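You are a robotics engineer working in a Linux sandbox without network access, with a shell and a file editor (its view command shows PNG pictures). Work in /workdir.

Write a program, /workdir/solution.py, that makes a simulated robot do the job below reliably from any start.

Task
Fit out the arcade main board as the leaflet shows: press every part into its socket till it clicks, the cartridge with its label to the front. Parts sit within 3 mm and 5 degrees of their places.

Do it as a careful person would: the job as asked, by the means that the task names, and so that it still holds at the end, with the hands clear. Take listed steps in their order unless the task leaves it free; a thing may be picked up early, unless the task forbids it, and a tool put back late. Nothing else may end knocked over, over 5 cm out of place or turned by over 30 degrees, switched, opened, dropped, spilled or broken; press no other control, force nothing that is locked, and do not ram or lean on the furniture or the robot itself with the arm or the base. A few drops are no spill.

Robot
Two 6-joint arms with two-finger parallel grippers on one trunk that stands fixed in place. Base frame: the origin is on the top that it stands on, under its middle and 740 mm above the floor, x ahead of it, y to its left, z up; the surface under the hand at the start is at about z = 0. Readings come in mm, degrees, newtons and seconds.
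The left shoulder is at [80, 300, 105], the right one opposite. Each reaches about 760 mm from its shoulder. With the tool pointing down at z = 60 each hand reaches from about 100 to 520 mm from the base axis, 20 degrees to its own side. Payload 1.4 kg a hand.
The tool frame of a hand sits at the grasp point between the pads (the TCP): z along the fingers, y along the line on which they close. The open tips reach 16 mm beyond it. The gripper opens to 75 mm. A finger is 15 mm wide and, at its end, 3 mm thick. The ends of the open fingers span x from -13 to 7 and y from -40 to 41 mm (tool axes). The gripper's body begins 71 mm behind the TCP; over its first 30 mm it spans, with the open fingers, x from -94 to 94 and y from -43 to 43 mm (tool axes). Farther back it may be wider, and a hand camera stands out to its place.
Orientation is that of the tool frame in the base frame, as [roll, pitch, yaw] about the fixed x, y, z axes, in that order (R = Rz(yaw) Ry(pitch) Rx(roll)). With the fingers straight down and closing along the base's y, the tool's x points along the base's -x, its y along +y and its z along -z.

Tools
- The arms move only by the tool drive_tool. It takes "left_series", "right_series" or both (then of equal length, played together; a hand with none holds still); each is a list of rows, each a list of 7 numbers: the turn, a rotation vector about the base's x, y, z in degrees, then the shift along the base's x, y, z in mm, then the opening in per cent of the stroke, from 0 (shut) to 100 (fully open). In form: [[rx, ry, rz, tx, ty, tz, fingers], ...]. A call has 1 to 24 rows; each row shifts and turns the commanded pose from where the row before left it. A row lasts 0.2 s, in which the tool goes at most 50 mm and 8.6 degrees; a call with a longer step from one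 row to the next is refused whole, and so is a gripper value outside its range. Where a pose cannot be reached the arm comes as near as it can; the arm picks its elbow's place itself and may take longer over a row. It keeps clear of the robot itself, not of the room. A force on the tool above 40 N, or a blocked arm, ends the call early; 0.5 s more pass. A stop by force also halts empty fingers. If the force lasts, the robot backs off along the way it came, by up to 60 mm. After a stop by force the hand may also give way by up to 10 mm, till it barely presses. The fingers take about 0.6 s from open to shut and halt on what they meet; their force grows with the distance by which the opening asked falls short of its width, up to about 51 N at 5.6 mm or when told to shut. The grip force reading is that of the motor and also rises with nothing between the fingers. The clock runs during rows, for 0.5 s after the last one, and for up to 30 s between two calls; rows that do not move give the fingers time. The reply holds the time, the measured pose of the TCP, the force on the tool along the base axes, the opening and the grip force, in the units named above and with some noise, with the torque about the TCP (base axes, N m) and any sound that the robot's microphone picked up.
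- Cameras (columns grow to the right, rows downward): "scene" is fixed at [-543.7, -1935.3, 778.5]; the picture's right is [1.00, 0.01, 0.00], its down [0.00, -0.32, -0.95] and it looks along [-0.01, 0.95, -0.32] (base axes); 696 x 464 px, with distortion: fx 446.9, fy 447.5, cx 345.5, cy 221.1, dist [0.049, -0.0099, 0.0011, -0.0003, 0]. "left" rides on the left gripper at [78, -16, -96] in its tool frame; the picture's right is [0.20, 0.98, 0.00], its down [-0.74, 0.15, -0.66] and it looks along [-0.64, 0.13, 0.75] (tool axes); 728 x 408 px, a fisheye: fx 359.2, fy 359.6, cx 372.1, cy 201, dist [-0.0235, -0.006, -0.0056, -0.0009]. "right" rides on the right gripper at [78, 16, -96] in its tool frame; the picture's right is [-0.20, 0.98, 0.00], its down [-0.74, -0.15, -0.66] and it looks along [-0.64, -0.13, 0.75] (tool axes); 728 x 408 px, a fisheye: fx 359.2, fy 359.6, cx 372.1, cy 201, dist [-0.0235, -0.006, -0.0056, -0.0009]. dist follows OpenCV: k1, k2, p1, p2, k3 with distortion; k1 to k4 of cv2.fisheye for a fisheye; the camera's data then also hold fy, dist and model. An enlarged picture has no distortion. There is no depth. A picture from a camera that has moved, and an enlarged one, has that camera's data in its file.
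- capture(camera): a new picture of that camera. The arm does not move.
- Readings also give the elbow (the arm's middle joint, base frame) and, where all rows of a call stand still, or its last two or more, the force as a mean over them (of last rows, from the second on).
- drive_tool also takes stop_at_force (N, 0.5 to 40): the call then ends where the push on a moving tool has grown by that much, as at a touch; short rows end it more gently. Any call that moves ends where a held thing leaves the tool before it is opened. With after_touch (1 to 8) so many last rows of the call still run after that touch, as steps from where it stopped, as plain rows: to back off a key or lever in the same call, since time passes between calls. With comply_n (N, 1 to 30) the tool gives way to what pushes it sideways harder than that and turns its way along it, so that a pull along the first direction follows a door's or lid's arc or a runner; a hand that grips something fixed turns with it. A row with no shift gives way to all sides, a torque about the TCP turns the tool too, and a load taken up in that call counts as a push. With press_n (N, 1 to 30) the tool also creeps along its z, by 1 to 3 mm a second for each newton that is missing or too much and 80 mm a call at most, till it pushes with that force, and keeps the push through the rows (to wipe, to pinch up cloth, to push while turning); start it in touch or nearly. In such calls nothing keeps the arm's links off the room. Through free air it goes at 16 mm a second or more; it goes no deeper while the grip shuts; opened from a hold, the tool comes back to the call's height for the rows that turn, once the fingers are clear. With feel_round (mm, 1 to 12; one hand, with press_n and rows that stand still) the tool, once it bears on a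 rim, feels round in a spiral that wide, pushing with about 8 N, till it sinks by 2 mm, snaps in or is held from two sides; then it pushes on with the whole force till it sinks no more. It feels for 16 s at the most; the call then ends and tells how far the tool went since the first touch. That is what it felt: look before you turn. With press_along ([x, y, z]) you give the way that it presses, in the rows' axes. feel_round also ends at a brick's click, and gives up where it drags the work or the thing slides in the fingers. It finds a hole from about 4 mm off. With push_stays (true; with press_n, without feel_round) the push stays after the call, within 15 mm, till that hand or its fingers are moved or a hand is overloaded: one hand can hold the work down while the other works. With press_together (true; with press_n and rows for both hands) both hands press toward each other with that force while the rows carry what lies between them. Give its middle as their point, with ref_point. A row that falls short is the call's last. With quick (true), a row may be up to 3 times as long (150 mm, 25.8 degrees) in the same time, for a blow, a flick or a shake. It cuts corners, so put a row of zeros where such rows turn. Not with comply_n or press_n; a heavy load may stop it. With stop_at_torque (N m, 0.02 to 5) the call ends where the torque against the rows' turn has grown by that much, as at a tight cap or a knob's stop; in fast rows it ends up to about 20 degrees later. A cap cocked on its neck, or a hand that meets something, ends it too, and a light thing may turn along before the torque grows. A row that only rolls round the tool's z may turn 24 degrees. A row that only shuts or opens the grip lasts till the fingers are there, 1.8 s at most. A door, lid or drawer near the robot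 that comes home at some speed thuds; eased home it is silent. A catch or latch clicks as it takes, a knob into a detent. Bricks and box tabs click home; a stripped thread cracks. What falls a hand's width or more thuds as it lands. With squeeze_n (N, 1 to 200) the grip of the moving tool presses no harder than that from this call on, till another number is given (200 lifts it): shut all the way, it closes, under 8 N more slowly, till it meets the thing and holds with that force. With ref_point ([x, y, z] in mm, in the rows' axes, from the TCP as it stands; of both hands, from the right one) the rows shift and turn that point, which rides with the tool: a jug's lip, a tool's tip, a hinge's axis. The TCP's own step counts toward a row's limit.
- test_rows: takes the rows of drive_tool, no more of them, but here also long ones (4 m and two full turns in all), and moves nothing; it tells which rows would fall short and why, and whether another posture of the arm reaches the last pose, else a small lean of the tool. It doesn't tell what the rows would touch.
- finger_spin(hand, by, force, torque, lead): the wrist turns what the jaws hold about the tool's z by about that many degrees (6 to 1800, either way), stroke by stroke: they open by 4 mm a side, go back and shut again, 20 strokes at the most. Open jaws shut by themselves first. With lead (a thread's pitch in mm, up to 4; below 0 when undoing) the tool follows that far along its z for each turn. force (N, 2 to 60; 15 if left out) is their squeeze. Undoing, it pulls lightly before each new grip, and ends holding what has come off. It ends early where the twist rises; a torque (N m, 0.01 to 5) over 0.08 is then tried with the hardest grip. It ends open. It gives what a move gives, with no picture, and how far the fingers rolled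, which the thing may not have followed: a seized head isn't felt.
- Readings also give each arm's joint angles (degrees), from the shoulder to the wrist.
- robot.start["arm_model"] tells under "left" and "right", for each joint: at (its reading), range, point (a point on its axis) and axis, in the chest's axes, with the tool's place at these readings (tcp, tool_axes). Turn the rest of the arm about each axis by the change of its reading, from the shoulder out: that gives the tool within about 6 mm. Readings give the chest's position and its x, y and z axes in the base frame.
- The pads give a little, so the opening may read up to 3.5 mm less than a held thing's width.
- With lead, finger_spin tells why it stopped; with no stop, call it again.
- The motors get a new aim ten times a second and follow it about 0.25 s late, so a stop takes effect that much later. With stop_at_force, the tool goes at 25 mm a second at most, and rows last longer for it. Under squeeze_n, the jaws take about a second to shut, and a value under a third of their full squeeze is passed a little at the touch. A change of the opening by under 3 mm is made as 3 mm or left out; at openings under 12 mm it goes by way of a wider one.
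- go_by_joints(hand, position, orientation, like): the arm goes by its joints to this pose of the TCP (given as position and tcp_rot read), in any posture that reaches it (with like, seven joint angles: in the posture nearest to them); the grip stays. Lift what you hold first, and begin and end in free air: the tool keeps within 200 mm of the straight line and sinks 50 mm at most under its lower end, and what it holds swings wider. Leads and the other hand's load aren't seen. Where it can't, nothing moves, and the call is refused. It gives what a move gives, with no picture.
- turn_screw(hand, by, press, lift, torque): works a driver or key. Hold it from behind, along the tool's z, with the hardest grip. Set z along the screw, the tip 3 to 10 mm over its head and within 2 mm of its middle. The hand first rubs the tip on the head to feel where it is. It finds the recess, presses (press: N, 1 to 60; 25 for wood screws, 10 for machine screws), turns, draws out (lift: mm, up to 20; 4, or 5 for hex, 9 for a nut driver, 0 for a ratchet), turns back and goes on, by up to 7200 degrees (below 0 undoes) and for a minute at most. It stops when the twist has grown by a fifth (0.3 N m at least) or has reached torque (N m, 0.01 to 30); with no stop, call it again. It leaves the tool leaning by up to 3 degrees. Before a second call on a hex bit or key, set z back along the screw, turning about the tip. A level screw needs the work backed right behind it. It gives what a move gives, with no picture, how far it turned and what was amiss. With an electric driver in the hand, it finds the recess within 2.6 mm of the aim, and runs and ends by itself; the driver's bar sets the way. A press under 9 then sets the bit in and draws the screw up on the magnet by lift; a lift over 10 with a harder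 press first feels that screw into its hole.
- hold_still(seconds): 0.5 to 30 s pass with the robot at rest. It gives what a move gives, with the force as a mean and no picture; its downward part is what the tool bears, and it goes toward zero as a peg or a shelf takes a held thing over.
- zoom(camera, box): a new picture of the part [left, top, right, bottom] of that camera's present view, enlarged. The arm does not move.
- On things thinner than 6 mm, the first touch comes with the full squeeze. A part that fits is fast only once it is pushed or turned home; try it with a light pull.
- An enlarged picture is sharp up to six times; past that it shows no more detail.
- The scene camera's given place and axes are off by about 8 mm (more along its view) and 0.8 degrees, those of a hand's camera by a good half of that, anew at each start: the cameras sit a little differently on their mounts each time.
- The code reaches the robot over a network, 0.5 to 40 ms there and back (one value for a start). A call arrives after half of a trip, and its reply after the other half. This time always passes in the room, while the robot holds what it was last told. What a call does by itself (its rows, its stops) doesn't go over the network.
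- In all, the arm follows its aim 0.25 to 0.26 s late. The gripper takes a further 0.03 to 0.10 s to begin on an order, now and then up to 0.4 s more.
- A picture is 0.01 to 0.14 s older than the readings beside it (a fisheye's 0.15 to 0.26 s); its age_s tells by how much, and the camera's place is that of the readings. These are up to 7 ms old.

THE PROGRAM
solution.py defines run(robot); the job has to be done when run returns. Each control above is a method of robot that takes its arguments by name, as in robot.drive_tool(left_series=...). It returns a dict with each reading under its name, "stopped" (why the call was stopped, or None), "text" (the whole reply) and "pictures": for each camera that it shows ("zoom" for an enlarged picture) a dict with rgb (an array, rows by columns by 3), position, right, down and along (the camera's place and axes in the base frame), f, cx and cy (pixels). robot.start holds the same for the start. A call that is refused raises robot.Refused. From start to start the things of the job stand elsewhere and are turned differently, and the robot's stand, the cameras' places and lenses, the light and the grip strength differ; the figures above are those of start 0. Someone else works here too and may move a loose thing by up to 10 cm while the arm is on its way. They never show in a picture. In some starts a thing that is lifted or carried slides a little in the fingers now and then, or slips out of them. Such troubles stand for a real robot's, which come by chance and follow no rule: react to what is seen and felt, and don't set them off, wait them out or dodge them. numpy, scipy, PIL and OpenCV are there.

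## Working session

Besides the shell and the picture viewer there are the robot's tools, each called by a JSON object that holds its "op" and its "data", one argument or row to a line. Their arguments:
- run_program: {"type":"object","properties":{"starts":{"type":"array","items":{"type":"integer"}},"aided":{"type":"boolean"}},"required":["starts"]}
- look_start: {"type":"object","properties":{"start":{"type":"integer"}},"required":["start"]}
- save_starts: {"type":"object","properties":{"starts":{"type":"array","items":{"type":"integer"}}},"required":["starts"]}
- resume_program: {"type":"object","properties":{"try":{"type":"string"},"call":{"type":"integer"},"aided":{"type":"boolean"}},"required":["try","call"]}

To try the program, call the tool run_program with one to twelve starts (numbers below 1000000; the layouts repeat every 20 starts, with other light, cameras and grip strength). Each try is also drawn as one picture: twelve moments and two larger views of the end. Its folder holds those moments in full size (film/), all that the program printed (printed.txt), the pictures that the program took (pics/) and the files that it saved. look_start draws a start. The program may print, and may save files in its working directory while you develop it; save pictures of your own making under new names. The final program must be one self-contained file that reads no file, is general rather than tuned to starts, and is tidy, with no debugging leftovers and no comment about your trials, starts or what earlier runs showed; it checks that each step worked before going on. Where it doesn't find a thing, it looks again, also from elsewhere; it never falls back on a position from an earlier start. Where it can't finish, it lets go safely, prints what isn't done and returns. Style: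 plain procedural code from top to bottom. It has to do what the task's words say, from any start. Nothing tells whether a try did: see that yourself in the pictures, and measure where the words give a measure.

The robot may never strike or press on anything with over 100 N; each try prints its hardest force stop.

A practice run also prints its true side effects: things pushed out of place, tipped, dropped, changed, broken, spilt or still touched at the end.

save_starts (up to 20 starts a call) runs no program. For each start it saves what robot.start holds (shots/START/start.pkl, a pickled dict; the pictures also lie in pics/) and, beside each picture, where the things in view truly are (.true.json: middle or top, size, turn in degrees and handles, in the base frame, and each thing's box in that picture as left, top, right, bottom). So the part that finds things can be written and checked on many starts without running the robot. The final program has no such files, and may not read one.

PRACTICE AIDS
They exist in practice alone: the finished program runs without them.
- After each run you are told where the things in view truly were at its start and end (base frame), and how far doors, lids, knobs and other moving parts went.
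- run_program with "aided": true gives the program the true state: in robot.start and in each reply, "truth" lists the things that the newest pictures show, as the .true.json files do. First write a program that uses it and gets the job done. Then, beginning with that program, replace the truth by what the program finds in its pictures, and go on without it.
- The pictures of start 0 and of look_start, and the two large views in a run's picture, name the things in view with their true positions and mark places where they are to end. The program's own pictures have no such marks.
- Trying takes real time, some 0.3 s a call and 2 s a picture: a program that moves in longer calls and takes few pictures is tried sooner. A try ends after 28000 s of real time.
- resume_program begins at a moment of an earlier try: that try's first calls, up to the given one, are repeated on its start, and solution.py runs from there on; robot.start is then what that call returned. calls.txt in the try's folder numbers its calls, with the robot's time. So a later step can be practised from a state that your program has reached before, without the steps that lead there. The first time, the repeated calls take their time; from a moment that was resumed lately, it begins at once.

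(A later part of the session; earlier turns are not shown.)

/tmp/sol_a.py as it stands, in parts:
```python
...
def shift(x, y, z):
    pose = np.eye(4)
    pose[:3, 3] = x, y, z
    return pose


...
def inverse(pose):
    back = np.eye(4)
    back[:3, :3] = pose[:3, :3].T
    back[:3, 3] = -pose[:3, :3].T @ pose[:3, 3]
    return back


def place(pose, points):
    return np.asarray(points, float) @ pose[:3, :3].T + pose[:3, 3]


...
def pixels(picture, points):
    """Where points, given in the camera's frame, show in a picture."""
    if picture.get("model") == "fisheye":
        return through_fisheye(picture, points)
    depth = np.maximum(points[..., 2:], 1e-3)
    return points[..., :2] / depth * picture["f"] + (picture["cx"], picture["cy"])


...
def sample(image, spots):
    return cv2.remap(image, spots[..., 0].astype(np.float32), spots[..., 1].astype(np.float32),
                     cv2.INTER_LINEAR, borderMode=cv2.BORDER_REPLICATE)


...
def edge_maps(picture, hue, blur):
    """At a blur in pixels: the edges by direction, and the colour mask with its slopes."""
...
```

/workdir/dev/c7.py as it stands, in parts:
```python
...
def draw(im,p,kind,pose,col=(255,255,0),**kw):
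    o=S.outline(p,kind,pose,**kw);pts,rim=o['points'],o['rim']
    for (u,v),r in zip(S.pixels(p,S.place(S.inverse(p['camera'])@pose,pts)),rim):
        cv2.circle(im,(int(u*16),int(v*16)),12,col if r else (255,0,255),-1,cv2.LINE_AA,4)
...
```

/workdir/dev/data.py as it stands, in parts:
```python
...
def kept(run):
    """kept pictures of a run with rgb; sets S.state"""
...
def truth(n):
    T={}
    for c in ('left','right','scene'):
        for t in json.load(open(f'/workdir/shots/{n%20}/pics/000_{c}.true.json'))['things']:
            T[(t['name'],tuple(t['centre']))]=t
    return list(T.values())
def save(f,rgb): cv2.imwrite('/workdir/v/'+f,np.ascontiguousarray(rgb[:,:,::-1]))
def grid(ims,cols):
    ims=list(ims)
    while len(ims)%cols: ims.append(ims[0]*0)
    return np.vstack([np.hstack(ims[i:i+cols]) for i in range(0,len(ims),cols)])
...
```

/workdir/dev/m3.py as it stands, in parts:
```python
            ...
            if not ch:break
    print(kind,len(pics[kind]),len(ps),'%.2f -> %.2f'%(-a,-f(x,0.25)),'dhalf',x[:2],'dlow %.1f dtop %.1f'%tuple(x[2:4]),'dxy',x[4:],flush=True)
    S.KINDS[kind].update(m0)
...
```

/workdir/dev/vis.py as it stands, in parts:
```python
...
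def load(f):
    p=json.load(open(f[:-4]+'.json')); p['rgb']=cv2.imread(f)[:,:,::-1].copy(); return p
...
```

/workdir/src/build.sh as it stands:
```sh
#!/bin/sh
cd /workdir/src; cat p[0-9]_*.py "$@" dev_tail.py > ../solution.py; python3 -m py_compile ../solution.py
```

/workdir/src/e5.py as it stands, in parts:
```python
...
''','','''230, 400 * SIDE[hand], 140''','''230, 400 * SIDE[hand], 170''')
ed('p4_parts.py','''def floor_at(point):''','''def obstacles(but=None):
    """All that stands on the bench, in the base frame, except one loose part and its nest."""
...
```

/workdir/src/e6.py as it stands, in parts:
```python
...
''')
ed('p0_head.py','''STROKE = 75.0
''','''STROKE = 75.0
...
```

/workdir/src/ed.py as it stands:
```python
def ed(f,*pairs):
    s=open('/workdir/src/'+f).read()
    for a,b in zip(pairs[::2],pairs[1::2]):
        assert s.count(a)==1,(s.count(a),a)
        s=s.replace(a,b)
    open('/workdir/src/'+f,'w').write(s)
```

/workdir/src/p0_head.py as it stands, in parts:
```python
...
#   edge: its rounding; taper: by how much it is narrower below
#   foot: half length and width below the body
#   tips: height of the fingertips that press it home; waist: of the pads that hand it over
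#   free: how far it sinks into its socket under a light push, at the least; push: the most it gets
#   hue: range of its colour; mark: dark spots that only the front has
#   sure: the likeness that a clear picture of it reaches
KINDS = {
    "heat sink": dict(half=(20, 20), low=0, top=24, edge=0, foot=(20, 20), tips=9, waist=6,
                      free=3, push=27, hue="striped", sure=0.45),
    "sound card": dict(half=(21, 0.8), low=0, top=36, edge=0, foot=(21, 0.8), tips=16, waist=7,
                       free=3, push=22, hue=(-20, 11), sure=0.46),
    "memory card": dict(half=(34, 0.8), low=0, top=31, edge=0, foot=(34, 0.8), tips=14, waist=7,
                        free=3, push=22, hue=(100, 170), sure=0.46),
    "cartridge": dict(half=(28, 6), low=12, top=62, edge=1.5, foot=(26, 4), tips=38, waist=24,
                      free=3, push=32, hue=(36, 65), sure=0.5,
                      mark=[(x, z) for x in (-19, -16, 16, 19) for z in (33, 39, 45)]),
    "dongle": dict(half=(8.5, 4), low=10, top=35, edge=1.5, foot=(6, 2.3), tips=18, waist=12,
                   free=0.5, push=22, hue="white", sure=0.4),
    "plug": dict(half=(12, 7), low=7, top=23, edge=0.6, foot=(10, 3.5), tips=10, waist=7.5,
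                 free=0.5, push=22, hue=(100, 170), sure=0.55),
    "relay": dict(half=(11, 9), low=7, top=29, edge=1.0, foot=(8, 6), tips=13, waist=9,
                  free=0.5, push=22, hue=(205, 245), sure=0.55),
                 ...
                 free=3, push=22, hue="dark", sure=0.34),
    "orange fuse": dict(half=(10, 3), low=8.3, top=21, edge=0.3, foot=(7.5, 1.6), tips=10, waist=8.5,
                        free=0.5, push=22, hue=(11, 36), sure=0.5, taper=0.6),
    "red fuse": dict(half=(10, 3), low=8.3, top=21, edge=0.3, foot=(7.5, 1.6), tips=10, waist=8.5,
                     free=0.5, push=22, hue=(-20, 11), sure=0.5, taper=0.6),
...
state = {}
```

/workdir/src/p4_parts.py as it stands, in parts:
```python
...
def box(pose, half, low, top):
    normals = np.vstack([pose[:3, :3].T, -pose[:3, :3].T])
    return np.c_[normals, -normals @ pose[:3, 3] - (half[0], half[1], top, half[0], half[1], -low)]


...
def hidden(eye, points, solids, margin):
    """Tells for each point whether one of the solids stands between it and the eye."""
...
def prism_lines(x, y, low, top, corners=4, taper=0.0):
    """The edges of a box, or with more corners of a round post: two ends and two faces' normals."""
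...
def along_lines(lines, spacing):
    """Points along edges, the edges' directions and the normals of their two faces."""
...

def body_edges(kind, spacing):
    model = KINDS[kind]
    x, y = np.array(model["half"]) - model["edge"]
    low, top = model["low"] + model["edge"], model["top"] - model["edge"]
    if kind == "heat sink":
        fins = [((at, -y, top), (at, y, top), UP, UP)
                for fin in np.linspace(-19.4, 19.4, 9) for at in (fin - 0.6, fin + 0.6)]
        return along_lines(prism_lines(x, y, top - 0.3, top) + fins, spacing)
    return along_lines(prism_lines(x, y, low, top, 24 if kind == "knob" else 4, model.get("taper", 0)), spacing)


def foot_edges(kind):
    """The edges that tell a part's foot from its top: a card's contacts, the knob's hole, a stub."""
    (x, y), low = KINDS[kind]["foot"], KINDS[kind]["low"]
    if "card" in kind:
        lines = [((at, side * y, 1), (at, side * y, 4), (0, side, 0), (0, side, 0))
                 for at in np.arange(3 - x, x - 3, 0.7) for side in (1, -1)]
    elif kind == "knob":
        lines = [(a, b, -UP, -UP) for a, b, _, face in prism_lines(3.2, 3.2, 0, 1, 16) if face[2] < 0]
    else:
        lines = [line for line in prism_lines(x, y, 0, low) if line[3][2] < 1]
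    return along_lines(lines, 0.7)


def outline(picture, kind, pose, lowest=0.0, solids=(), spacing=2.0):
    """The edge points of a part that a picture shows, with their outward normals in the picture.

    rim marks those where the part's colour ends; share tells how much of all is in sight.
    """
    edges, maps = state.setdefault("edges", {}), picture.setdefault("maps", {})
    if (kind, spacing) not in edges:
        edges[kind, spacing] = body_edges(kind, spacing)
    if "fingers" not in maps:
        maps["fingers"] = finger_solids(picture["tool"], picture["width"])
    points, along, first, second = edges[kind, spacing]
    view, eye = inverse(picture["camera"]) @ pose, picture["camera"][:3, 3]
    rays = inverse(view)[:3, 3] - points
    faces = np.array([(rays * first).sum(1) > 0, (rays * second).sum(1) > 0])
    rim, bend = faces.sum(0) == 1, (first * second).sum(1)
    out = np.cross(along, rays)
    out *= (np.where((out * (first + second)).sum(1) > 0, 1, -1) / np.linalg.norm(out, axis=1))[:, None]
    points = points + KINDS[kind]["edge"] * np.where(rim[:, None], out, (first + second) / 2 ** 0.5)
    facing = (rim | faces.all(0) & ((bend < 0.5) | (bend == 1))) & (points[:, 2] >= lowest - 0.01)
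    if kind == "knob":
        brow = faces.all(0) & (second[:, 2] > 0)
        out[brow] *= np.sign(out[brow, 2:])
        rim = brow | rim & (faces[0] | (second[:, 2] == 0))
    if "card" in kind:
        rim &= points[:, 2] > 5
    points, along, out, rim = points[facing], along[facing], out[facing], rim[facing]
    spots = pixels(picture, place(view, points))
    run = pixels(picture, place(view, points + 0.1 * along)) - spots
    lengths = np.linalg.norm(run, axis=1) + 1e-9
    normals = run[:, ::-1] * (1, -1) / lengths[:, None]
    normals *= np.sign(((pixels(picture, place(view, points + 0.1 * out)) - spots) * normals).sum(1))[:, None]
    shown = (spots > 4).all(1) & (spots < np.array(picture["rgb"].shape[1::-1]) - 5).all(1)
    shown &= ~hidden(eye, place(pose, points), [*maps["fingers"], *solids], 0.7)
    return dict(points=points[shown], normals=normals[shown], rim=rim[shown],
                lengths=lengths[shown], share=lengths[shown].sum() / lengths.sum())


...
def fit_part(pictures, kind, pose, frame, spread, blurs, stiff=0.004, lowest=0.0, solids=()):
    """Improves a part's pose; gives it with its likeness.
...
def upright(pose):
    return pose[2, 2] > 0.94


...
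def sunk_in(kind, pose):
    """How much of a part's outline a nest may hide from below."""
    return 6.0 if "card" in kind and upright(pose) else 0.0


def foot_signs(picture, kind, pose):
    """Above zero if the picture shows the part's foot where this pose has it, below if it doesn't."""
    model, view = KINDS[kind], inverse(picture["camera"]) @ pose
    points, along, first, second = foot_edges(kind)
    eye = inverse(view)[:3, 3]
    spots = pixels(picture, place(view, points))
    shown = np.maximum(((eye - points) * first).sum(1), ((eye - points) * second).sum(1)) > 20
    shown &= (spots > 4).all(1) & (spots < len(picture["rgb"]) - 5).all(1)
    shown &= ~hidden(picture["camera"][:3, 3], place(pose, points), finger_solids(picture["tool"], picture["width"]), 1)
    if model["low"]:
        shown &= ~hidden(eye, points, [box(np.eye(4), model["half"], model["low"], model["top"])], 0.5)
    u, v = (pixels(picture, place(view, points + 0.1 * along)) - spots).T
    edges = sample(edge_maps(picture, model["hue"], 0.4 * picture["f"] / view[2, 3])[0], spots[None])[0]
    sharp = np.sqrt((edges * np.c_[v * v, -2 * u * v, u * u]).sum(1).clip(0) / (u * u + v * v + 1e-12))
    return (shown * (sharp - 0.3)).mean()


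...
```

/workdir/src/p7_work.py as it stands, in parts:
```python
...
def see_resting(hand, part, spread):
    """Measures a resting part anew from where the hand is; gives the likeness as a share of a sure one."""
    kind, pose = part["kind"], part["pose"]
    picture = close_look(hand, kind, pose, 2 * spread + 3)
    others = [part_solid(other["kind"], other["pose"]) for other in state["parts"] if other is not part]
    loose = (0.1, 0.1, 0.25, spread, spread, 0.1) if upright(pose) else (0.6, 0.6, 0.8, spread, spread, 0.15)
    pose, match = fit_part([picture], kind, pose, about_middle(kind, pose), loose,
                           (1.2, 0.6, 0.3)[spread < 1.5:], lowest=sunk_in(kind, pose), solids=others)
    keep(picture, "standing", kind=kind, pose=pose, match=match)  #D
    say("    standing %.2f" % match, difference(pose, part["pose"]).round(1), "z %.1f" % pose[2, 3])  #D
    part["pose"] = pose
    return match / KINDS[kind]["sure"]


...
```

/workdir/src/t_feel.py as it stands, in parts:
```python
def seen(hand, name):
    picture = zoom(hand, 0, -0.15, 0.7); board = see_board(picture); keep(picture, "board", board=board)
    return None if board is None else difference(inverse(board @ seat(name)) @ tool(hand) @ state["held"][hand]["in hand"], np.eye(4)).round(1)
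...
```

View /workdir/v/a.png

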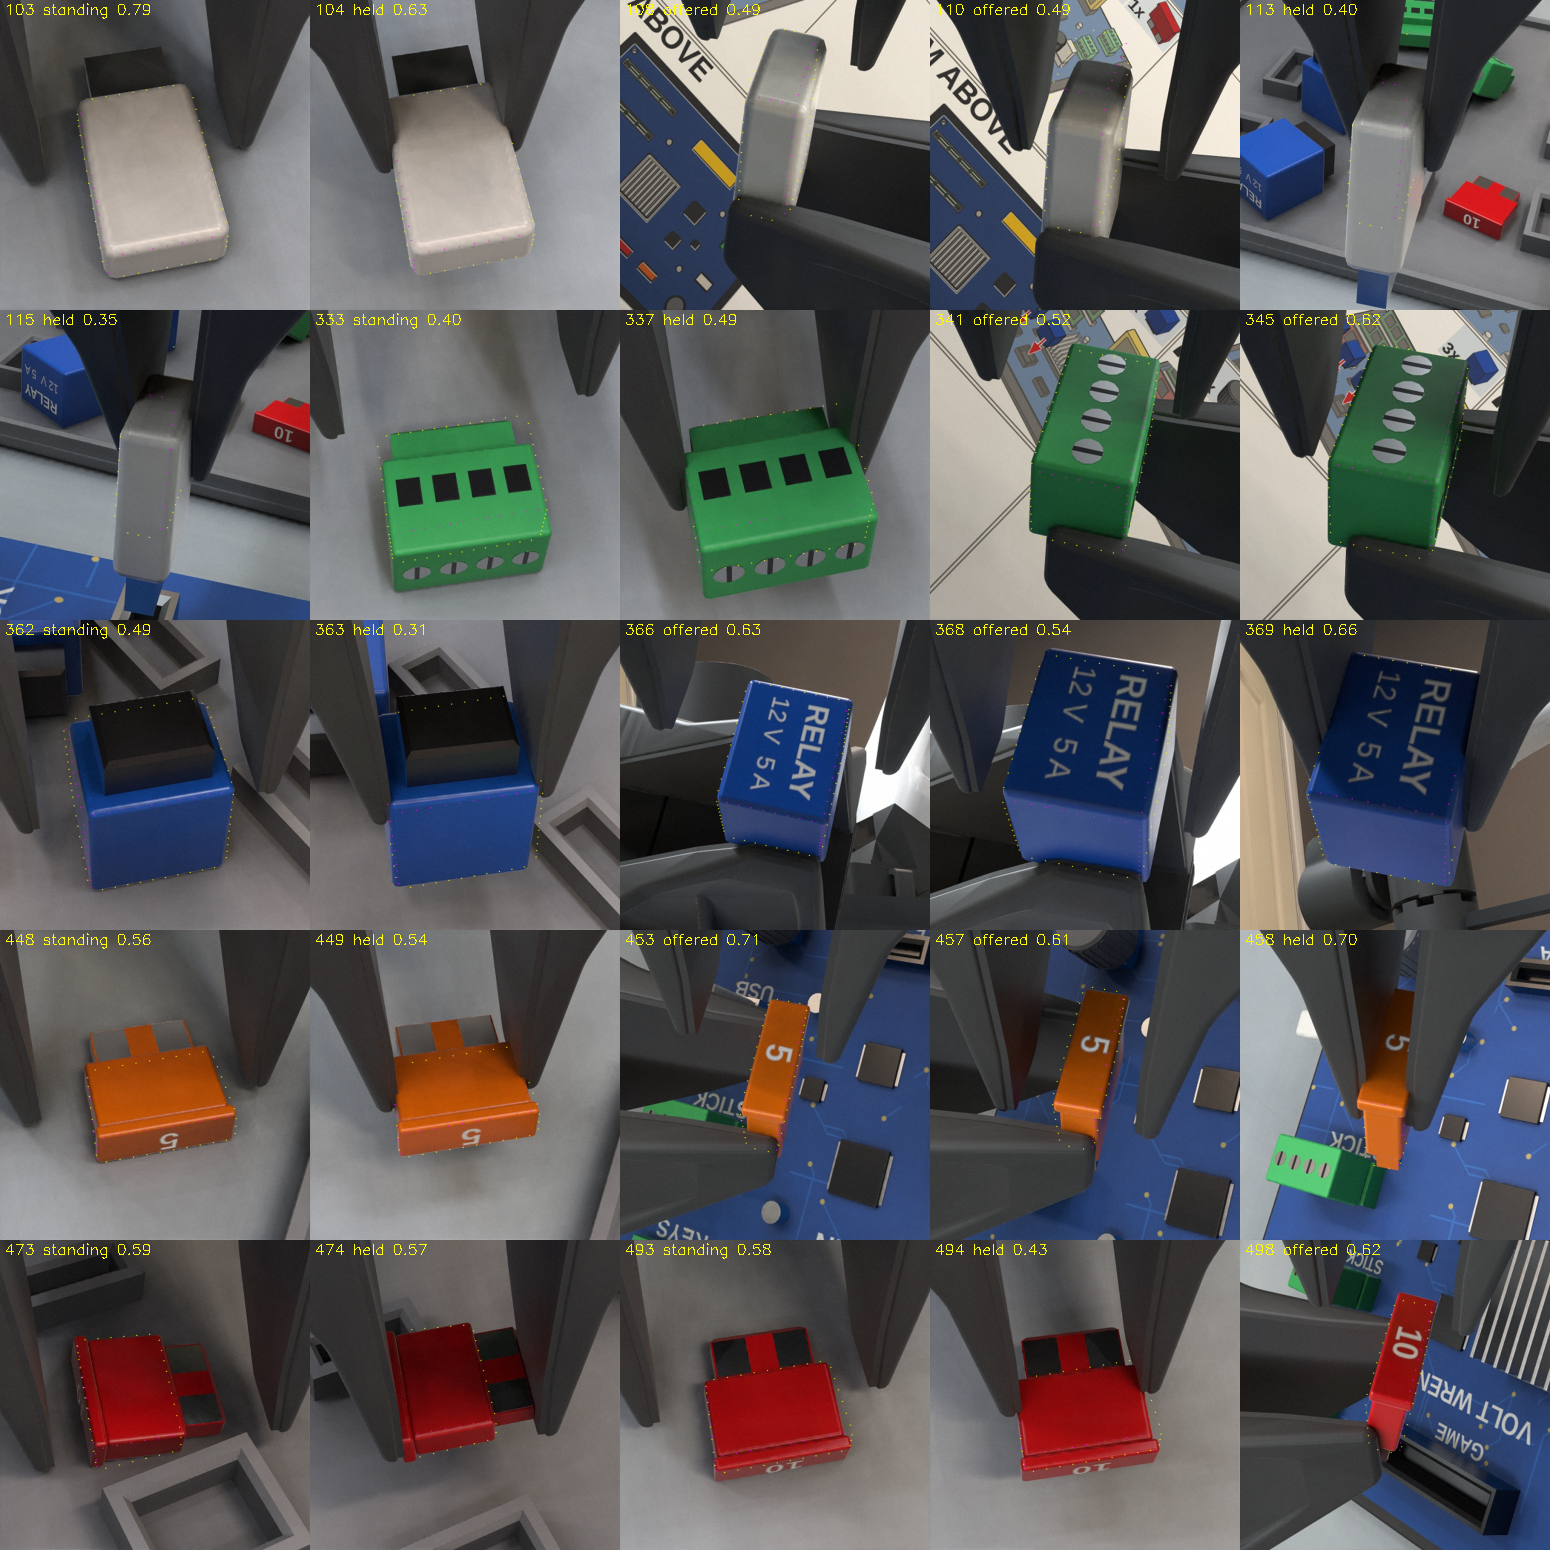

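```bash
cd /workdir/src; mkdir -p ../bak/src_1130; cp p*.py dev_tail.py ../bak/src_1130/; cat p[0-9]_*.py dev_tail.py > ../dev/oldsol.py; cat > /tmp/e1.py <<'EOF'
from ed import ed
ed('p4_parts.py',
'''def body_edges(kind, spacing):
    model = KINDS[kind]''','''def part_edges(kind, spacing):
    model = KINDS[kind]''',
'''    return along_lines(prism_lines(x, y, low, top, 24 if kind == "knob" else 4, model.get("taper", 0)), spacing)
''','''    lines = prism_lines(x, y, low, top, 24 if kind == "knob" else 4, model.get("taper", 0))
    if model["low"]:
        lines += [line for line in prism_lines(*model["foot"], 0, model["low"]) if line[3][2] < 1]
    return along_lines(lines, spacing)
''',
'''        edges[kind, spacing] = body_edges(kind, spacing)''','''        edges[kind, spacing] = part_edges(kind, spacing)''',
'''    view, eye = inverse(picture["camera"]) @ pose, picture["camera"][:3, 3]
    rays = inverse(view)[:3, 3] - points
''','''    model, view = KINDS[kind], inverse(picture["camera"]) @ pose
    eye, stub = inverse(view)[:3, 3], points[:, 2] < model["low"]
    rays = eye - points
''',
'''    points = points + KINDS[kind]["edge"] * np.where(rim[:, None], out, (first + second) / 2 ** 0.5)
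    facing = (rim | faces.all(0) & ((bend < 0.5) | (bend == 1))) & (points[:, 2] >= lowest - 0.01)
''','''    points = points + model["edge"] * ~stub[:, None] * np.where(rim[:, None], out, (first + second) / 2 ** 0.5)
    facing = (rim | faces.all(0) & ((bend < 0.5) | (bend == 1))) & (points[:, 2] >= lowest - 0.01)
    if model["low"] > lowest:
        halves = (box(np.eye(4), model["half"], model["low"], model["top"]), stub), \\
                 (box(np.eye(4), model["foot"], 0, model["low"]), ~stub)
        for solid, others in halves:
            facing &= ~(others & hidden(eye, points, [solid], 0.3))
            if "plain" in model:
                rim &= ~(others & hidden(eye, points - rays, [solid], 0.3))
        rim &= ~stub | ("plain" in model)
''',
'''    shown &= ~hidden(eye, place(pose, points), [*maps["fingers"], *solids], 0.7)''',
'''    shown &= ~hidden(picture["camera"][:3, 3], place(pose, points), [*maps["fingers"], *solids], 0.7)''',
'''    return 6.0 if "card" in kind and upright(pose) else 0.0''',
'''    return (6.0 if "card" in kind else KINDS[kind]["low"]) * upright(pose)''',
)
ed('p0_head.py','''free=0.5, push=22, hue=(100, 170), sure=0.55),''','''free=0.5, push=22, hue=(100, 170), sure=0.55, plain=True),''',
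'''#   hue: range of its colour; mark: dark spots that only the front has''','''#   hue: range of its colour; plain: the foot has it too; mark: dark spots that only the front has''')
EOF
PYTHONPATH=. python3 /tmp/e1.py; ./build.sh; cd ../dev; cat > h1.py <<'EOF'
# held pictures: old (body) against new (with foot) fits
from data import *
from c7 import draw
import collections
R=collections.defaultdict(list);ims=[];seen=collections.Counter()
for r in sys.argv[1:]:
    K,L=kept(r);S.state.pop('edges',None)
    for i,p in enumerate(K):
        if p['tag']!='held' or not S.KINDS[p['kind']]['low']: continue
        k=p['kind'];pads=p['tool']@S.shift(0,0,10);pose=p['pose']
        a=S.fit_part([p],k,pose,pads,(0.15,0.3,0.15,0.25,0.3,0.05),(0.4,0.2),lowest=S.KINDS[k]['low'])
        b=S.fit_part([p],k,pose,pads,(0.15,0.3,0.15,0.25,0.3,0.05),(0.4,0.2))
        c=S.fit_part([p],k,pose,pads,(0.15,4,0.15,0.2,0.3,2.5),(1,.6,0.4,0.2))
        f=lambda P:(S.inverse(pads)@P)[:3,3]
        R[k].append(np.r_[a[1],b[1],c[1],f(b[0])-f(a[0]),f(c[0])-f(a[0])])
        seen[k]+=1
        if seen[k] in (2,5,8,11):
            im=p['rgb'].copy();draw(im,p,k,b[0]);ims.append((k,cv2.resize(im[::-1,::-1],(380,380),interpolation=cv2.INTER_AREA)))
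        p.pop('maps',None)
for k,v in R.items():
    v=np.array(v);print(k,len(v),'match',v[:,:3].mean(0),'min',v[:,:3].min(0),'d',v[:,3:6].mean(0),abs(v[:,3:6]).max(0),'free',v[:,6:].mean(0),abs(v[:,6:]).max(0))
ims.sort(key=lambda e:e[0]);save('a.png',grid([i for _,i in ims],6))
EOF
time python3 h1.py 024_start51 024_start53 024_start54 024_start55
```

```text
cartridge 12 match [0.7  0.69 0.7 ] min [0.62 0.62 0.63] d [-0.09  0.01  0.01] [0.17 0.03 0.02] free [-0.19 -0.   -0.22] [0.76 0.05 0.63]
dongle 12 match [0.58 0.52 0.54] min [0.5  0.47 0.46] d [-0.08 -0.03 -0.  ] [0.61 0.12 0.01] free [-0.14  0.01 -0.46] [2.03 0.22 2.41]
plug 24 match [0.64 0.65 0.69] min [0.54 0.56 0.61] d [-0.22 -0.05  0.  ] [0.32 0.14 0.01] free [-0.64 -0.11  0.33] [0.95 0.35 0.7 ]
relay 36 match [0.65 0.61 0.62] min [0.5  0.46 0.35] d [-0.03 -0.   -0.  ] [0.1  0.04 0.04] free [-0.07 -0.06  0.33] [2.55 0.28 2.98]
orange fuse 12 match [0.58 0.52 0.52] min [0.51 0.46 0.46] d [-0.01 -0.03  0.  ] [0.06 0.04 0.01] free [-0.12 -0.03 -0.13] [0.83 0.07 0.72]
red fuse 12 match [0.55 0.49 0.49] min [0.48 0.43 0.44] d [ 0.   -0.02  0.  ] [0.1  0.06 0.01] free [ 0.27  0.02 -0.67] [1.26 0.12 1.98]
real	0m50.113s
user	0m49.122s
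sys	0m0.815s
```

View /workdir/v/a.png

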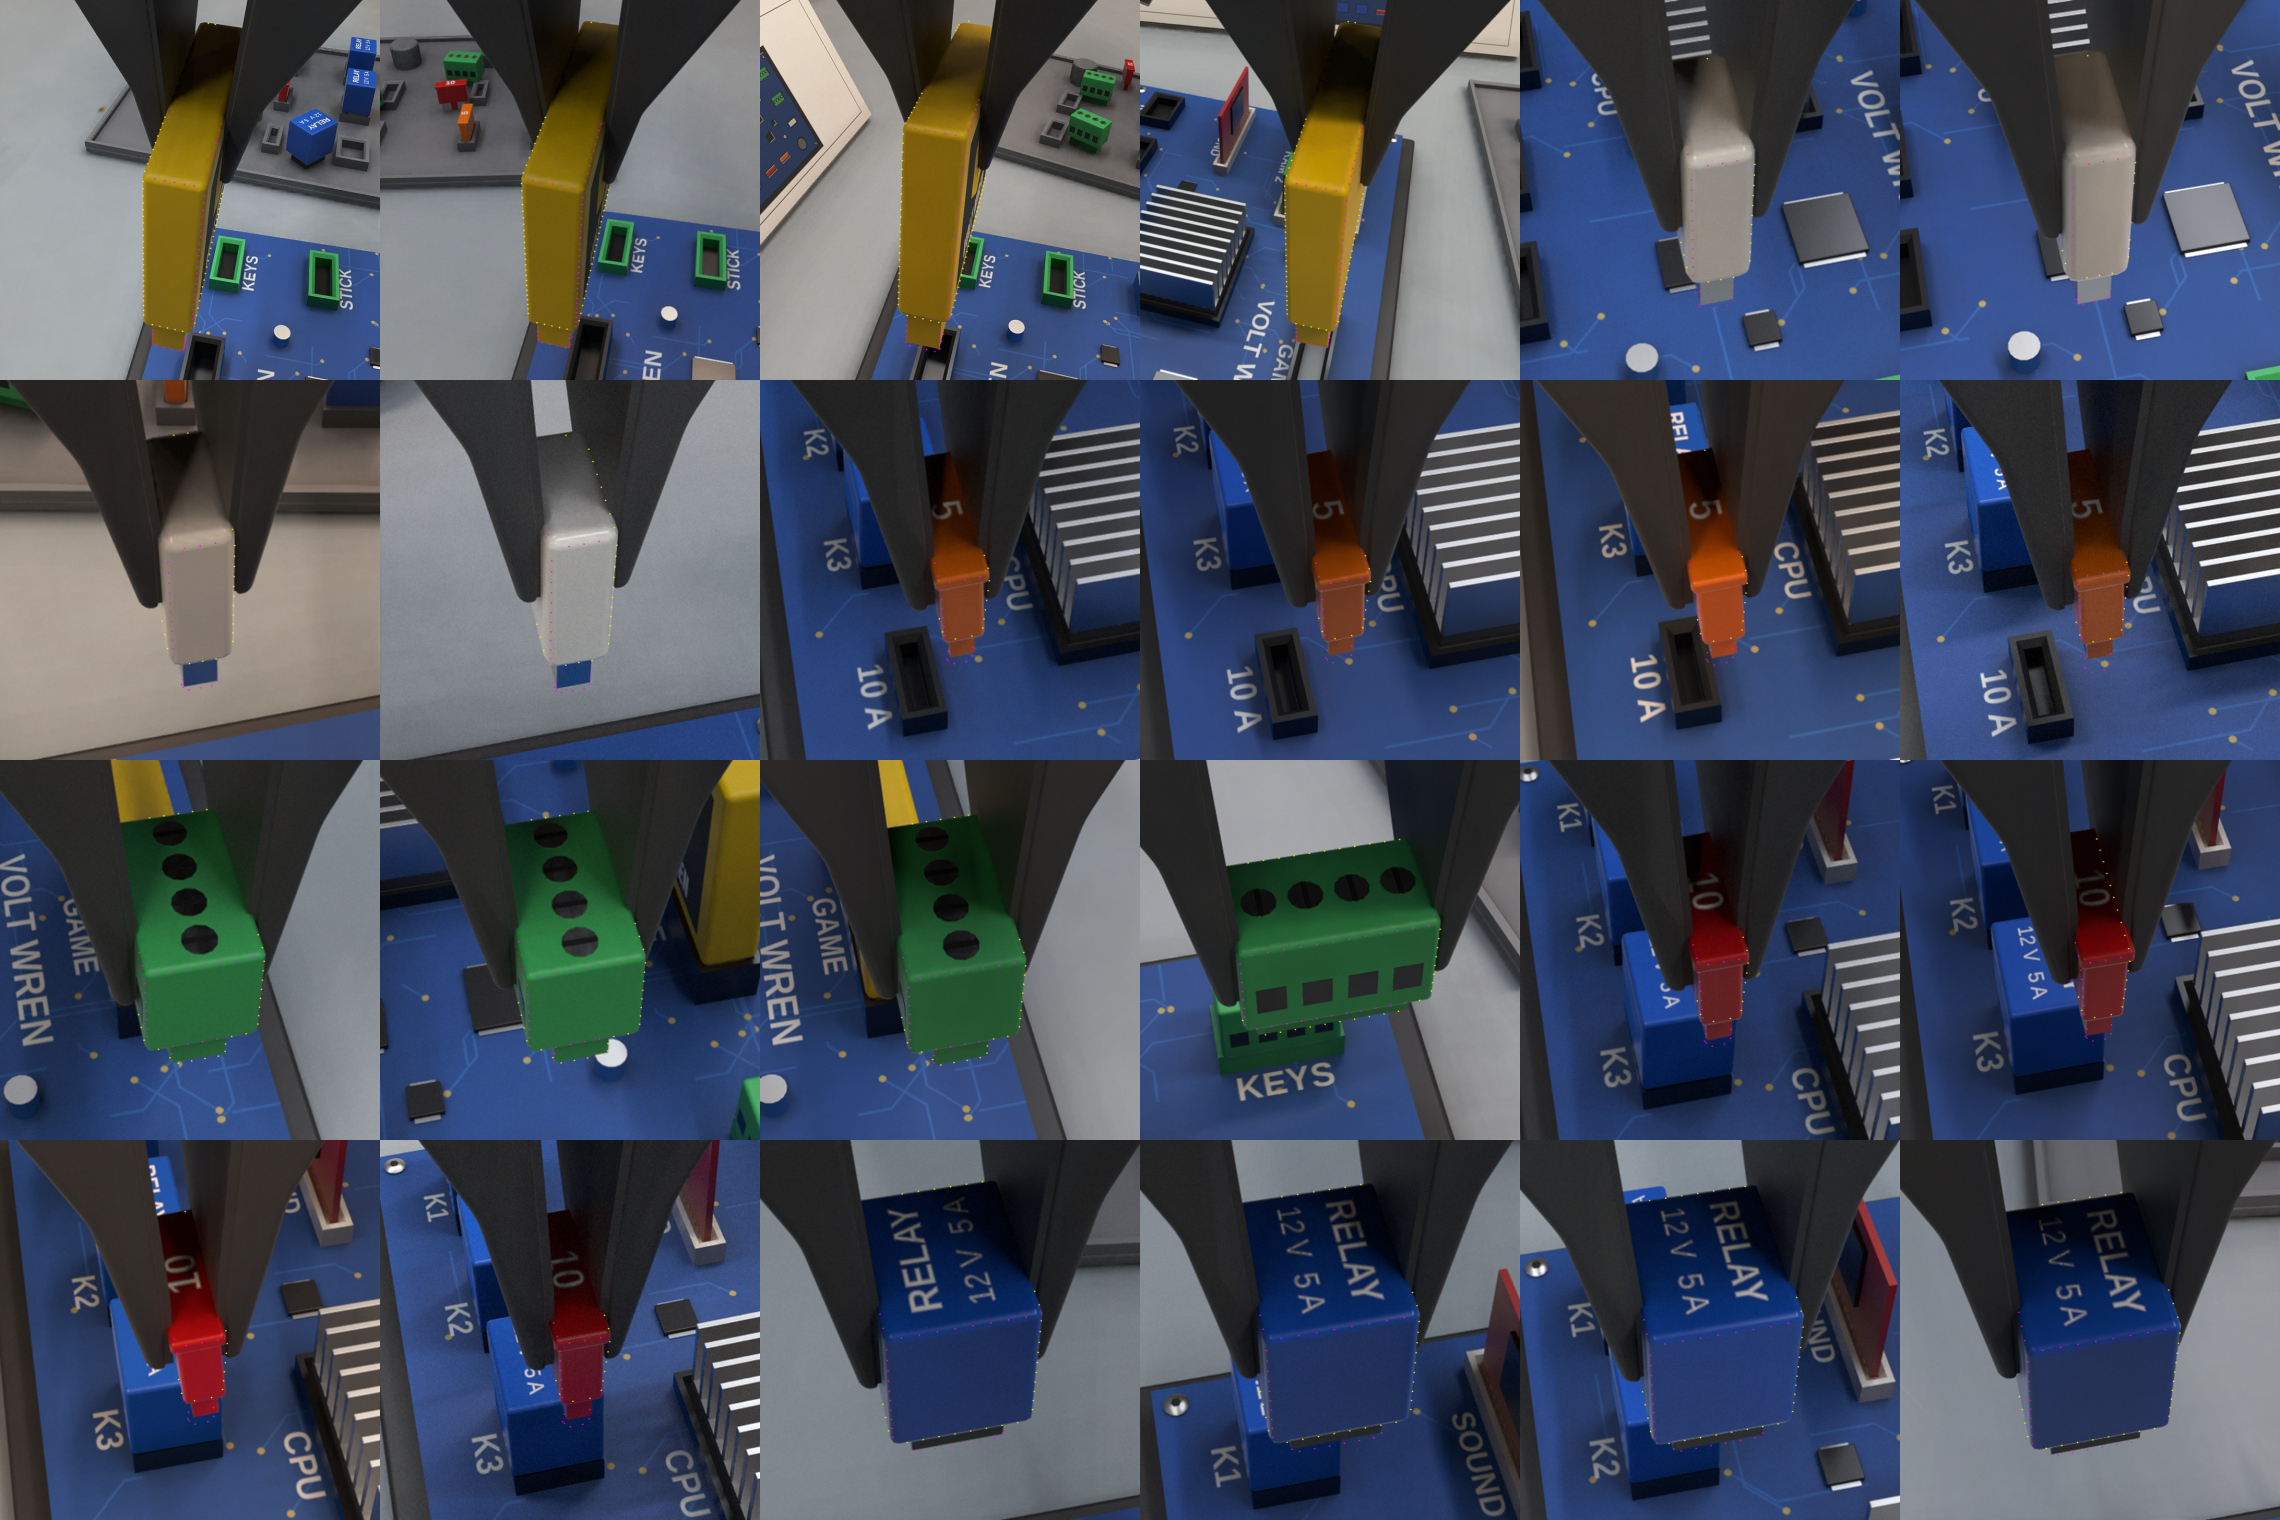

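```bash
cd /workdir/dev; cat > h2.py <<'EOF'
from data import *
import collections, itertools
P=collections.defaultdict(list)
for r,tags in (('024_start51',('held',)),('024_start53',('held',)),('024_start55',('held',)),('029_start57',('standing',)),('028_start50',('standing',))):
    K,L=kept(r)
    for i,p in enumerate(K):
        if p['tag'] in tags and S.KINDS[p['kind']]['low'] and p['match']>0.5 and (p['tag']=='held' or not S.upright(p['pose']) and p['kind']!='plug'):
            P[p['kind'].split()[-1],p['tag']].append(p)
def score(p,fx,fy,z0,t):
    kind,pose=p['kind'],p['pose'];m=S.KINDS[kind];view=S.inverse(p['camera'])@pose
    pts,al,a,b=S.along_lines([l for l in S.prism_lines(fx,fy,z0,m['low'],4,t) if l[3][2]<1],0.7)
    eye=S.inverse(view)[:3,3];spots=S.pixels(p,S.place(view,pts))
    sh=(((eye-pts)*a).sum(1)>0)^(((eye-pts)*b).sum(1)>0)
    sh&=~S.hidden(eye,pts,[S.box(np.eye(4),m['half'],m['low'],m['top'])],0.3)
    u,v=(S.pixels(p,S.place(view,pts+.1*al))-spots).T
    e=S.sample(S.edge_maps(p,m['hue'],.2*p['f']/view[2,3])[0],spots[None])[0]
    s=np.sqrt((e*np.c_[v*v,-2*u*v,u*u]).sum(1).clip(0)/(u*u+v*v+1e-12))
    return (s*sh).sum()/(sh.sum()+3)
for name in ('cartridge','dongle','plug','relay','fuse'):
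    G=[P[name,t][:9] for t in ('held','standing') if P[name,t]]
    m=S.KINDS[G[0][0]['kind']];x=np.array([*m['foot'],0,0.])
    f=lambda x:np.mean([np.mean([score(p,*x) for p in g]) for g in G])
    f0=f(x)
    for it in range(3):
        for ds in ([(0,0,d,0) for d in np.arange(-1,2.1,.25)],[(d,0,0,0) for d in np.arange(-1.5,1.6,.25)],[(0,d,0,0) for d in np.arange(-1,1.1,.2)],[(0,0,0,d) for d in np.arange(-.6,1.1,.2)]):
            x=max((x+d for d in ds),key=f)
    print(name,[len(g) for g in G],m['foot'],'->',x,'%.2f -> %.2f'%(f0,f(x)),[round(np.mean([score(p,*x) for p in g]),2) for g in G])
    for g in G:
        for p in g:p.pop('maps',None)
EOF
time python3 h2.py
```

```text
cartridge [9] (26, 4) -> [26.   4.   0.5  0. ] 0.51 -> 0.61 [np.float64(0.61)]
dongle [8, 8] (6, 2.3) -> [5.75 2.3  1.   0.  ] 0.24 -> 0.45 [np.float64(0.52), np.float64(0.37)]
plug [9] (10, 3.5) -> [10.   3.5  0.5  0. ] 0.33 -> 0.58 [np.float64(0.58)]
relay [9, 9] (8, 6) -> [8.   5.8  0.75 0.  ] 0.22 -> 0.54 [np.float64(0.58), np.float64(0.49)]
fuse [9, 9] (7.5, 1.6) -> [7.5  1.8  1.75 0.  ] 0.22 -> 0.35 [np.float64(0.42), np.float64(0.28)]
real	0m27.640s
user	0m26.628s
sys	0m1.116s
```

```bash
cd /workdir/src; cat > /tmp/e1.py <<'EOF'
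from ed import ed
ed('p4_parts.py',
'''prism_lines(*model["foot"], 0, model["low"]) if line[3][2] < 1]
    return along_lines(lines, spacing)''','''prism_lines(*model["foot"], model["sole"], model["low"]) if line[3][2] < 1]
    return along_lines(lines, spacing)''',
'''prism_lines(x, y, 0, low) if line[3][2] < 1]''','''prism_lines(x, y, KINDS[kind]["sole"], low) if line[3][2] < 1]''',
'''box(np.eye(4), model["foot"], 0, model["low"]), ~stub)''','''box(np.eye(4), model["foot"], model["sole"], model["low"]), ~stub)''')
ed('p0_head.py',
'''#   foot: half length and width below the body''','''#   foot: half length and width below the body; sole: the height at which it is seen to end''',
'''foot=(26, 4), tips''','''foot=(26, 4), sole=0.5, tips''',
'''hue=(36, 65), sure=0.5,''','''hue=(36, 65), sure=0.5, plain=True,''',
'''foot=(6, 2.3), tips''','''foot=(6, 2.3), sole=1.1, tips''',
'''foot=(10, 3.5), tips''','''foot=(10, 3.5), sole=0.5, tips''',
'''foot=(8, 6), tips''','''foot=(8, 6), sole=0.75, tips''',
'''"orange fuse": dict(half=(10, 3), low=8.3, top=21, edge=0.3, foot=(7.5, 1.6), tips''','''"orange fuse": dict(half=(10, 3), low=8.3, top=21, edge=0.3, foot=(7.5, 1.7), sole=1.7, tips''',
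'''"red fuse": dict(half=(10, 3), low=8.3, top=21, edge=0.3, foot=(7.5, 1.6), tips''','''"red fuse": dict(half=(10, 3), low=8.3, top=21, edge=0.3, foot=(7.5, 1.7), sole=1.7, tips''')
EOF
PYTHONPATH=. python3 /tmp/e1.py; ./build.sh; cd ../dev; time python3 h1.py 024_start51 024_start53 024_start54 024_start56 024_start58
```

```text
cartridge 15 match [0.68 0.73 0.74] min [0.62 0.65 0.65] d [-0.06  0.03  0.01] [0.41 0.1  0.06] free [-0.02  0.01 -0.24] [0.44 0.07 0.46]
dongle 15 match [0.58 0.59 0.56] min [0.5  0.51 0.43] d [-0.06 -0.01  0.  ] [0.14 0.06 0.01] free [ 0.27  0.04 -0.36] [2.03 0.25 2.31]
plug 30 match [0.64 0.7  0.71] min [0.54 0.6  0.63] d [-0.05 -0.02  0.  ] [0.18 0.07 0.01] free [-0.26 -0.06  0.25] [0.63 0.2  0.62]
relay 45 match [0.66 0.65 0.66] min [0.54 0.53 0.46] d [-0.01 -0.    0.  ] [0.09 0.04 0.04] free [-0.1  -0.04  0.25] [1.22 0.17 0.99]
orange fuse 16 match [0.56 0.55 0.55] min [0.51 0.51 0.51] d [-0.02 -0.03  0.  ] [0.07 0.06 0.  ] free [ 0.43  0.01 -0.19] [0.91 0.08 0.56]
red fuse 15 match [0.55 0.55 0.54] min [0.48 0.51 0.44] d [ 0.01 -0.01 -0.  ] [0.1  0.05 0.  ] free [ 0.68  0.04 -0.43] [1.22 0.09 1.3 ]
real	1m6.685s
user	1m5.857s
sys	0m0.880s
```

```bash
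cd /workdir/dev; python3 - <<'EOF'
from data import *
for n in range(20):
    T=truth(n);s=''
    for t in T:
        if any(w in t['name'] for w in ('leaf','tray','board')): s+=' %s %s %s %s|'%(t['name'][:6],t['centre'],t['size'] if n==0 else '',t.get('yaw'))
    print(n,s[:260])
EOF
grep -n "DRIVE" ../runs/029_start57/debug.txt | cut -c1-260 | head -8
```

```text
0  arcade [408.0, -53.0, 16.0] [256.0, 176.0, 32.0] -89.0| compon [370.0, -345.0, 7.0] [170.0, 196.0, 14.0] -90.0|
1  arcade [371.0, -35.0, 16.0]  104.0| compon [372.0, -293.0, 7.0]  -88.0|
2  arcade [253.0, 24.0, 16.0]  -72.0| card t [268.0, 282.0, 7.0]  -89.0| compon [270.0, -245.0, 7.0]  -90.0|
3  arcade [227.0, -15.0, 16.0]  -168.0| card t [272.0, 275.0, 7.0]  -95.0| compon [270.0, -245.0, 7.0]  -90.0|
4  arcade [300.0, -153.0, 16.0]  -178.0|
5  arcade [321.0, 38.0, 16.0]  -89.0| card t [319.0, 344.0, 7.0]  -90.0|
6  arcade [376.0, -30.0, 16.0]  83.0| compon [370.0, -295.0, 7.0]  -90.0|
7  arcade [317.0, 34.0, 16.0]  -3.0| card t [318.0, 285.0, 7.0]  -88.0|
8  arcade [329.0, 20.0, 16.0]  78.0| card t [364.0, 286.0, 7.0]  -91.0|
9  arcade [372.0, 23.0, 16.0]  106.0| card t [377.0, 299.0, 7.0]  -84.0|
10  arcade [255.0, -25.0, 16.0]  -76.0| compon [270.0, -295.0, 7.0]  -90.0| card t [270.0, 235.0, 7.0]  -90.0|
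11  arcade [362.0, -1.0, 16.0]  -86.0| card t [334.0, 238.0, 7.0]  -93.0|
12  arcade [240.0, 17.0, 16.0]  -94.0| card t [270.0, 285.0, 7.0]  -90.0| compon [270.0, -245.0, 7.0]  -90.0|
13  arcade [401.0, -41.0, 16.0]  -102.0| compon [370.0, -295.0, 7.0]  -90.0|
14  arcade [352.0, -16.0, 16.0]  -78.0| compon [370.0, -295.0, 7.0]  -90.0|
15  arcade [329.0, 14.0, 16.0]  172.0| card t [378.0, 276.0, 7.0]  -87.0|
16  arcade [389.0, -42.0, 16.0]  105.0| compon [370.0, -295.0, 7.0]  -90.0|
17  arcade [312.0, -39.0, 16.0]  -84.0| card t [326.0, 243.0, 7.0]  -94.0|
18  arcade [378.0, -51.0, 16.0]  -99.0| compon [370.0, -295.0, 7.0]  -90.0|
19  arcade [333.0, -34.0, 16.0]  21.0| compon [370.0, -295.0, 7.0]  -90.0|
183:   DRIVE ['right hand out of reach, approached as far as the arm can: row 18 (row 18: the arm would meet the other arm; short by 9.0 mm and 2.0 degrees)', "right joints allow a turn about the tool's z of: [0.0, -50.0]"]
184:   DRIVE ['right hand out of reach, approached as far as the arm can: row 10 (row 10: the arm would meet the other arm; short by 3.0 mm and 6.0 degrees)', "right joints allow a turn about the tool's z of: [0.0, 0.0]"]
194:   DRIVE ["left hand out of reach, approached as far as the arm can: row 15 (row 15: the arm would meet the robot's body; short by 6.0 mm and 2.0 degrees)", "left joints allow a turn about the tool's z of: [40.0, -70.0]"]
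196:   DRIVE ['right hand out of reach, approached as far as the arm can: row 3 (row 3: the arm would meet the other arm; short by 3.0 mm and 4.0 degrees)', "right joints allow a turn about the tool's z of: [0.0, -50.0]"]
206:   DRIVE ['right hand out of reach, approached as far as the arm can: row 2 (row 2: the arm would meet the other arm; short by 22.0 mm and 4.0 degrees)', "right joints allow a turn about the tool's z of: [0.0, -50.0]"]
207:   DRIVE ['left hand out of reach, approached as far as the arm can: row 1 (row 1: the arm would meet the other arm; short by 1.0 mm and 6.0 degrees)', "left joints allow a turn about the tool's z of: [0.0, 0.0]"]
209:   DRIVE ['left hand out of reach, approached as far as the arm can: row 1 (row 1: the arm would meet the other arm; short by 1.0 mm and 6.0 degrees)', "left joints allow a turn about the tool's z of: [0.0, 0.0]"]
210:   DRIVE ['left hand out of reach, approached as far as the arm can: row 1 (row 1: the arm would meet the other arm; short by 1.0 mm and 6.0 degrees)', "left joints allow a turn about the tool's z of: [0.0, 0.0]"]
```

View /workdir/start0/pics/000_scene.png

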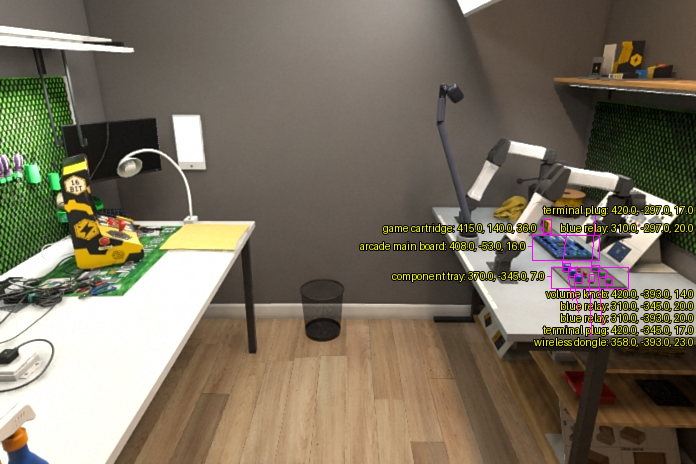

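```bash
cd /workdir/dev; python3 - <<'EOF'
import pickle,glob,numpy as np
for f in sorted(glob.glob('/workdir/runs/02[2-4]*/log.pkl'))+sorted(glob.glob('/workdir/runs/00[3-9]*start4/log.pkl'))[-1:]:
    L=pickle.load(open(f,'rb'));s=f.split('/')[-2]
    for h,sg in (('left',1),('right',-1)):
        P=np.array([r[h+'_position'] for _,_,r in L['log'] if h+'_position' in r])
        s+=' %s across %4.0f other %4.0f own %4.0f xmax %4.0f|'%(h[0],(-sg*P[:,1]).max(),np.hypot(P[:,0]-60,P[:,1]+300*sg).min(),np.hypot(P[:,0]-60,P[:,1]-300*sg).min(),P[:,0].max())
    print(s, sum('meet' in r['text'] for _,_,r in L['log']))
EOF
```

```text
022_start44 l across  166 other  209 own  210 xmax  400| r across  -13 other  326 own  187 xmax  375| 0
023_start45 l across    6 other  372 own  189 xmax  396| r across  131 other  268 own  186 xmax  383| 0
023_start46 l across  125 other  214 own  191 xmax  432| r across   74 other  252 own  197 xmax  424| 0
023_start47 l across   57 other  287 own  207 xmax  398| r across   64 other  325 own  199 xmax  403| 0
023_start48 l across   81 other  254 own  186 xmax  436| r across  101 other  231 own  192 xmax  431| 0
023_start49 l across  112 other  226 own  192 xmax  437| r across   90 other  250 own  195 xmax  425| 0
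023_start50 l across   59 other  292 own  187 xmax  397| r across   50 other  280 own  150 xmax  339| 0
024_start51 l across   57 other  328 own  186 xmax  406| r across   46 other  285 own  186 xmax  395| 0
024_start52 l across   46 other  290 own  161 xmax  397| r across  131 other  209 own  145 xmax  345| 0
024_start53 l across   83 other  311 own  200 xmax  449| r across   66 other  276 own  191 xmax  432| 0
024_start54 l across   57 other  349 own  205 xmax  437| r across   71 other  320 own  193 xmax  428| 0
024_start55 l across   80 other  313 own  180 xmax  443| r across   56 other  287 own  189 xmax  422| 0
024_start56 l across  136 other  205 own  201 xmax  440| r across   73 other  266 own  198 xmax  425| 0
024_start57 l across   76 other  313 own  199 xmax  397| r across   72 other  288 own  199 xmax  375| 0
024_start58 l across   81 other  323 own  201 xmax  439| r across   71 other  284 own  198 xmax  423| 0
```

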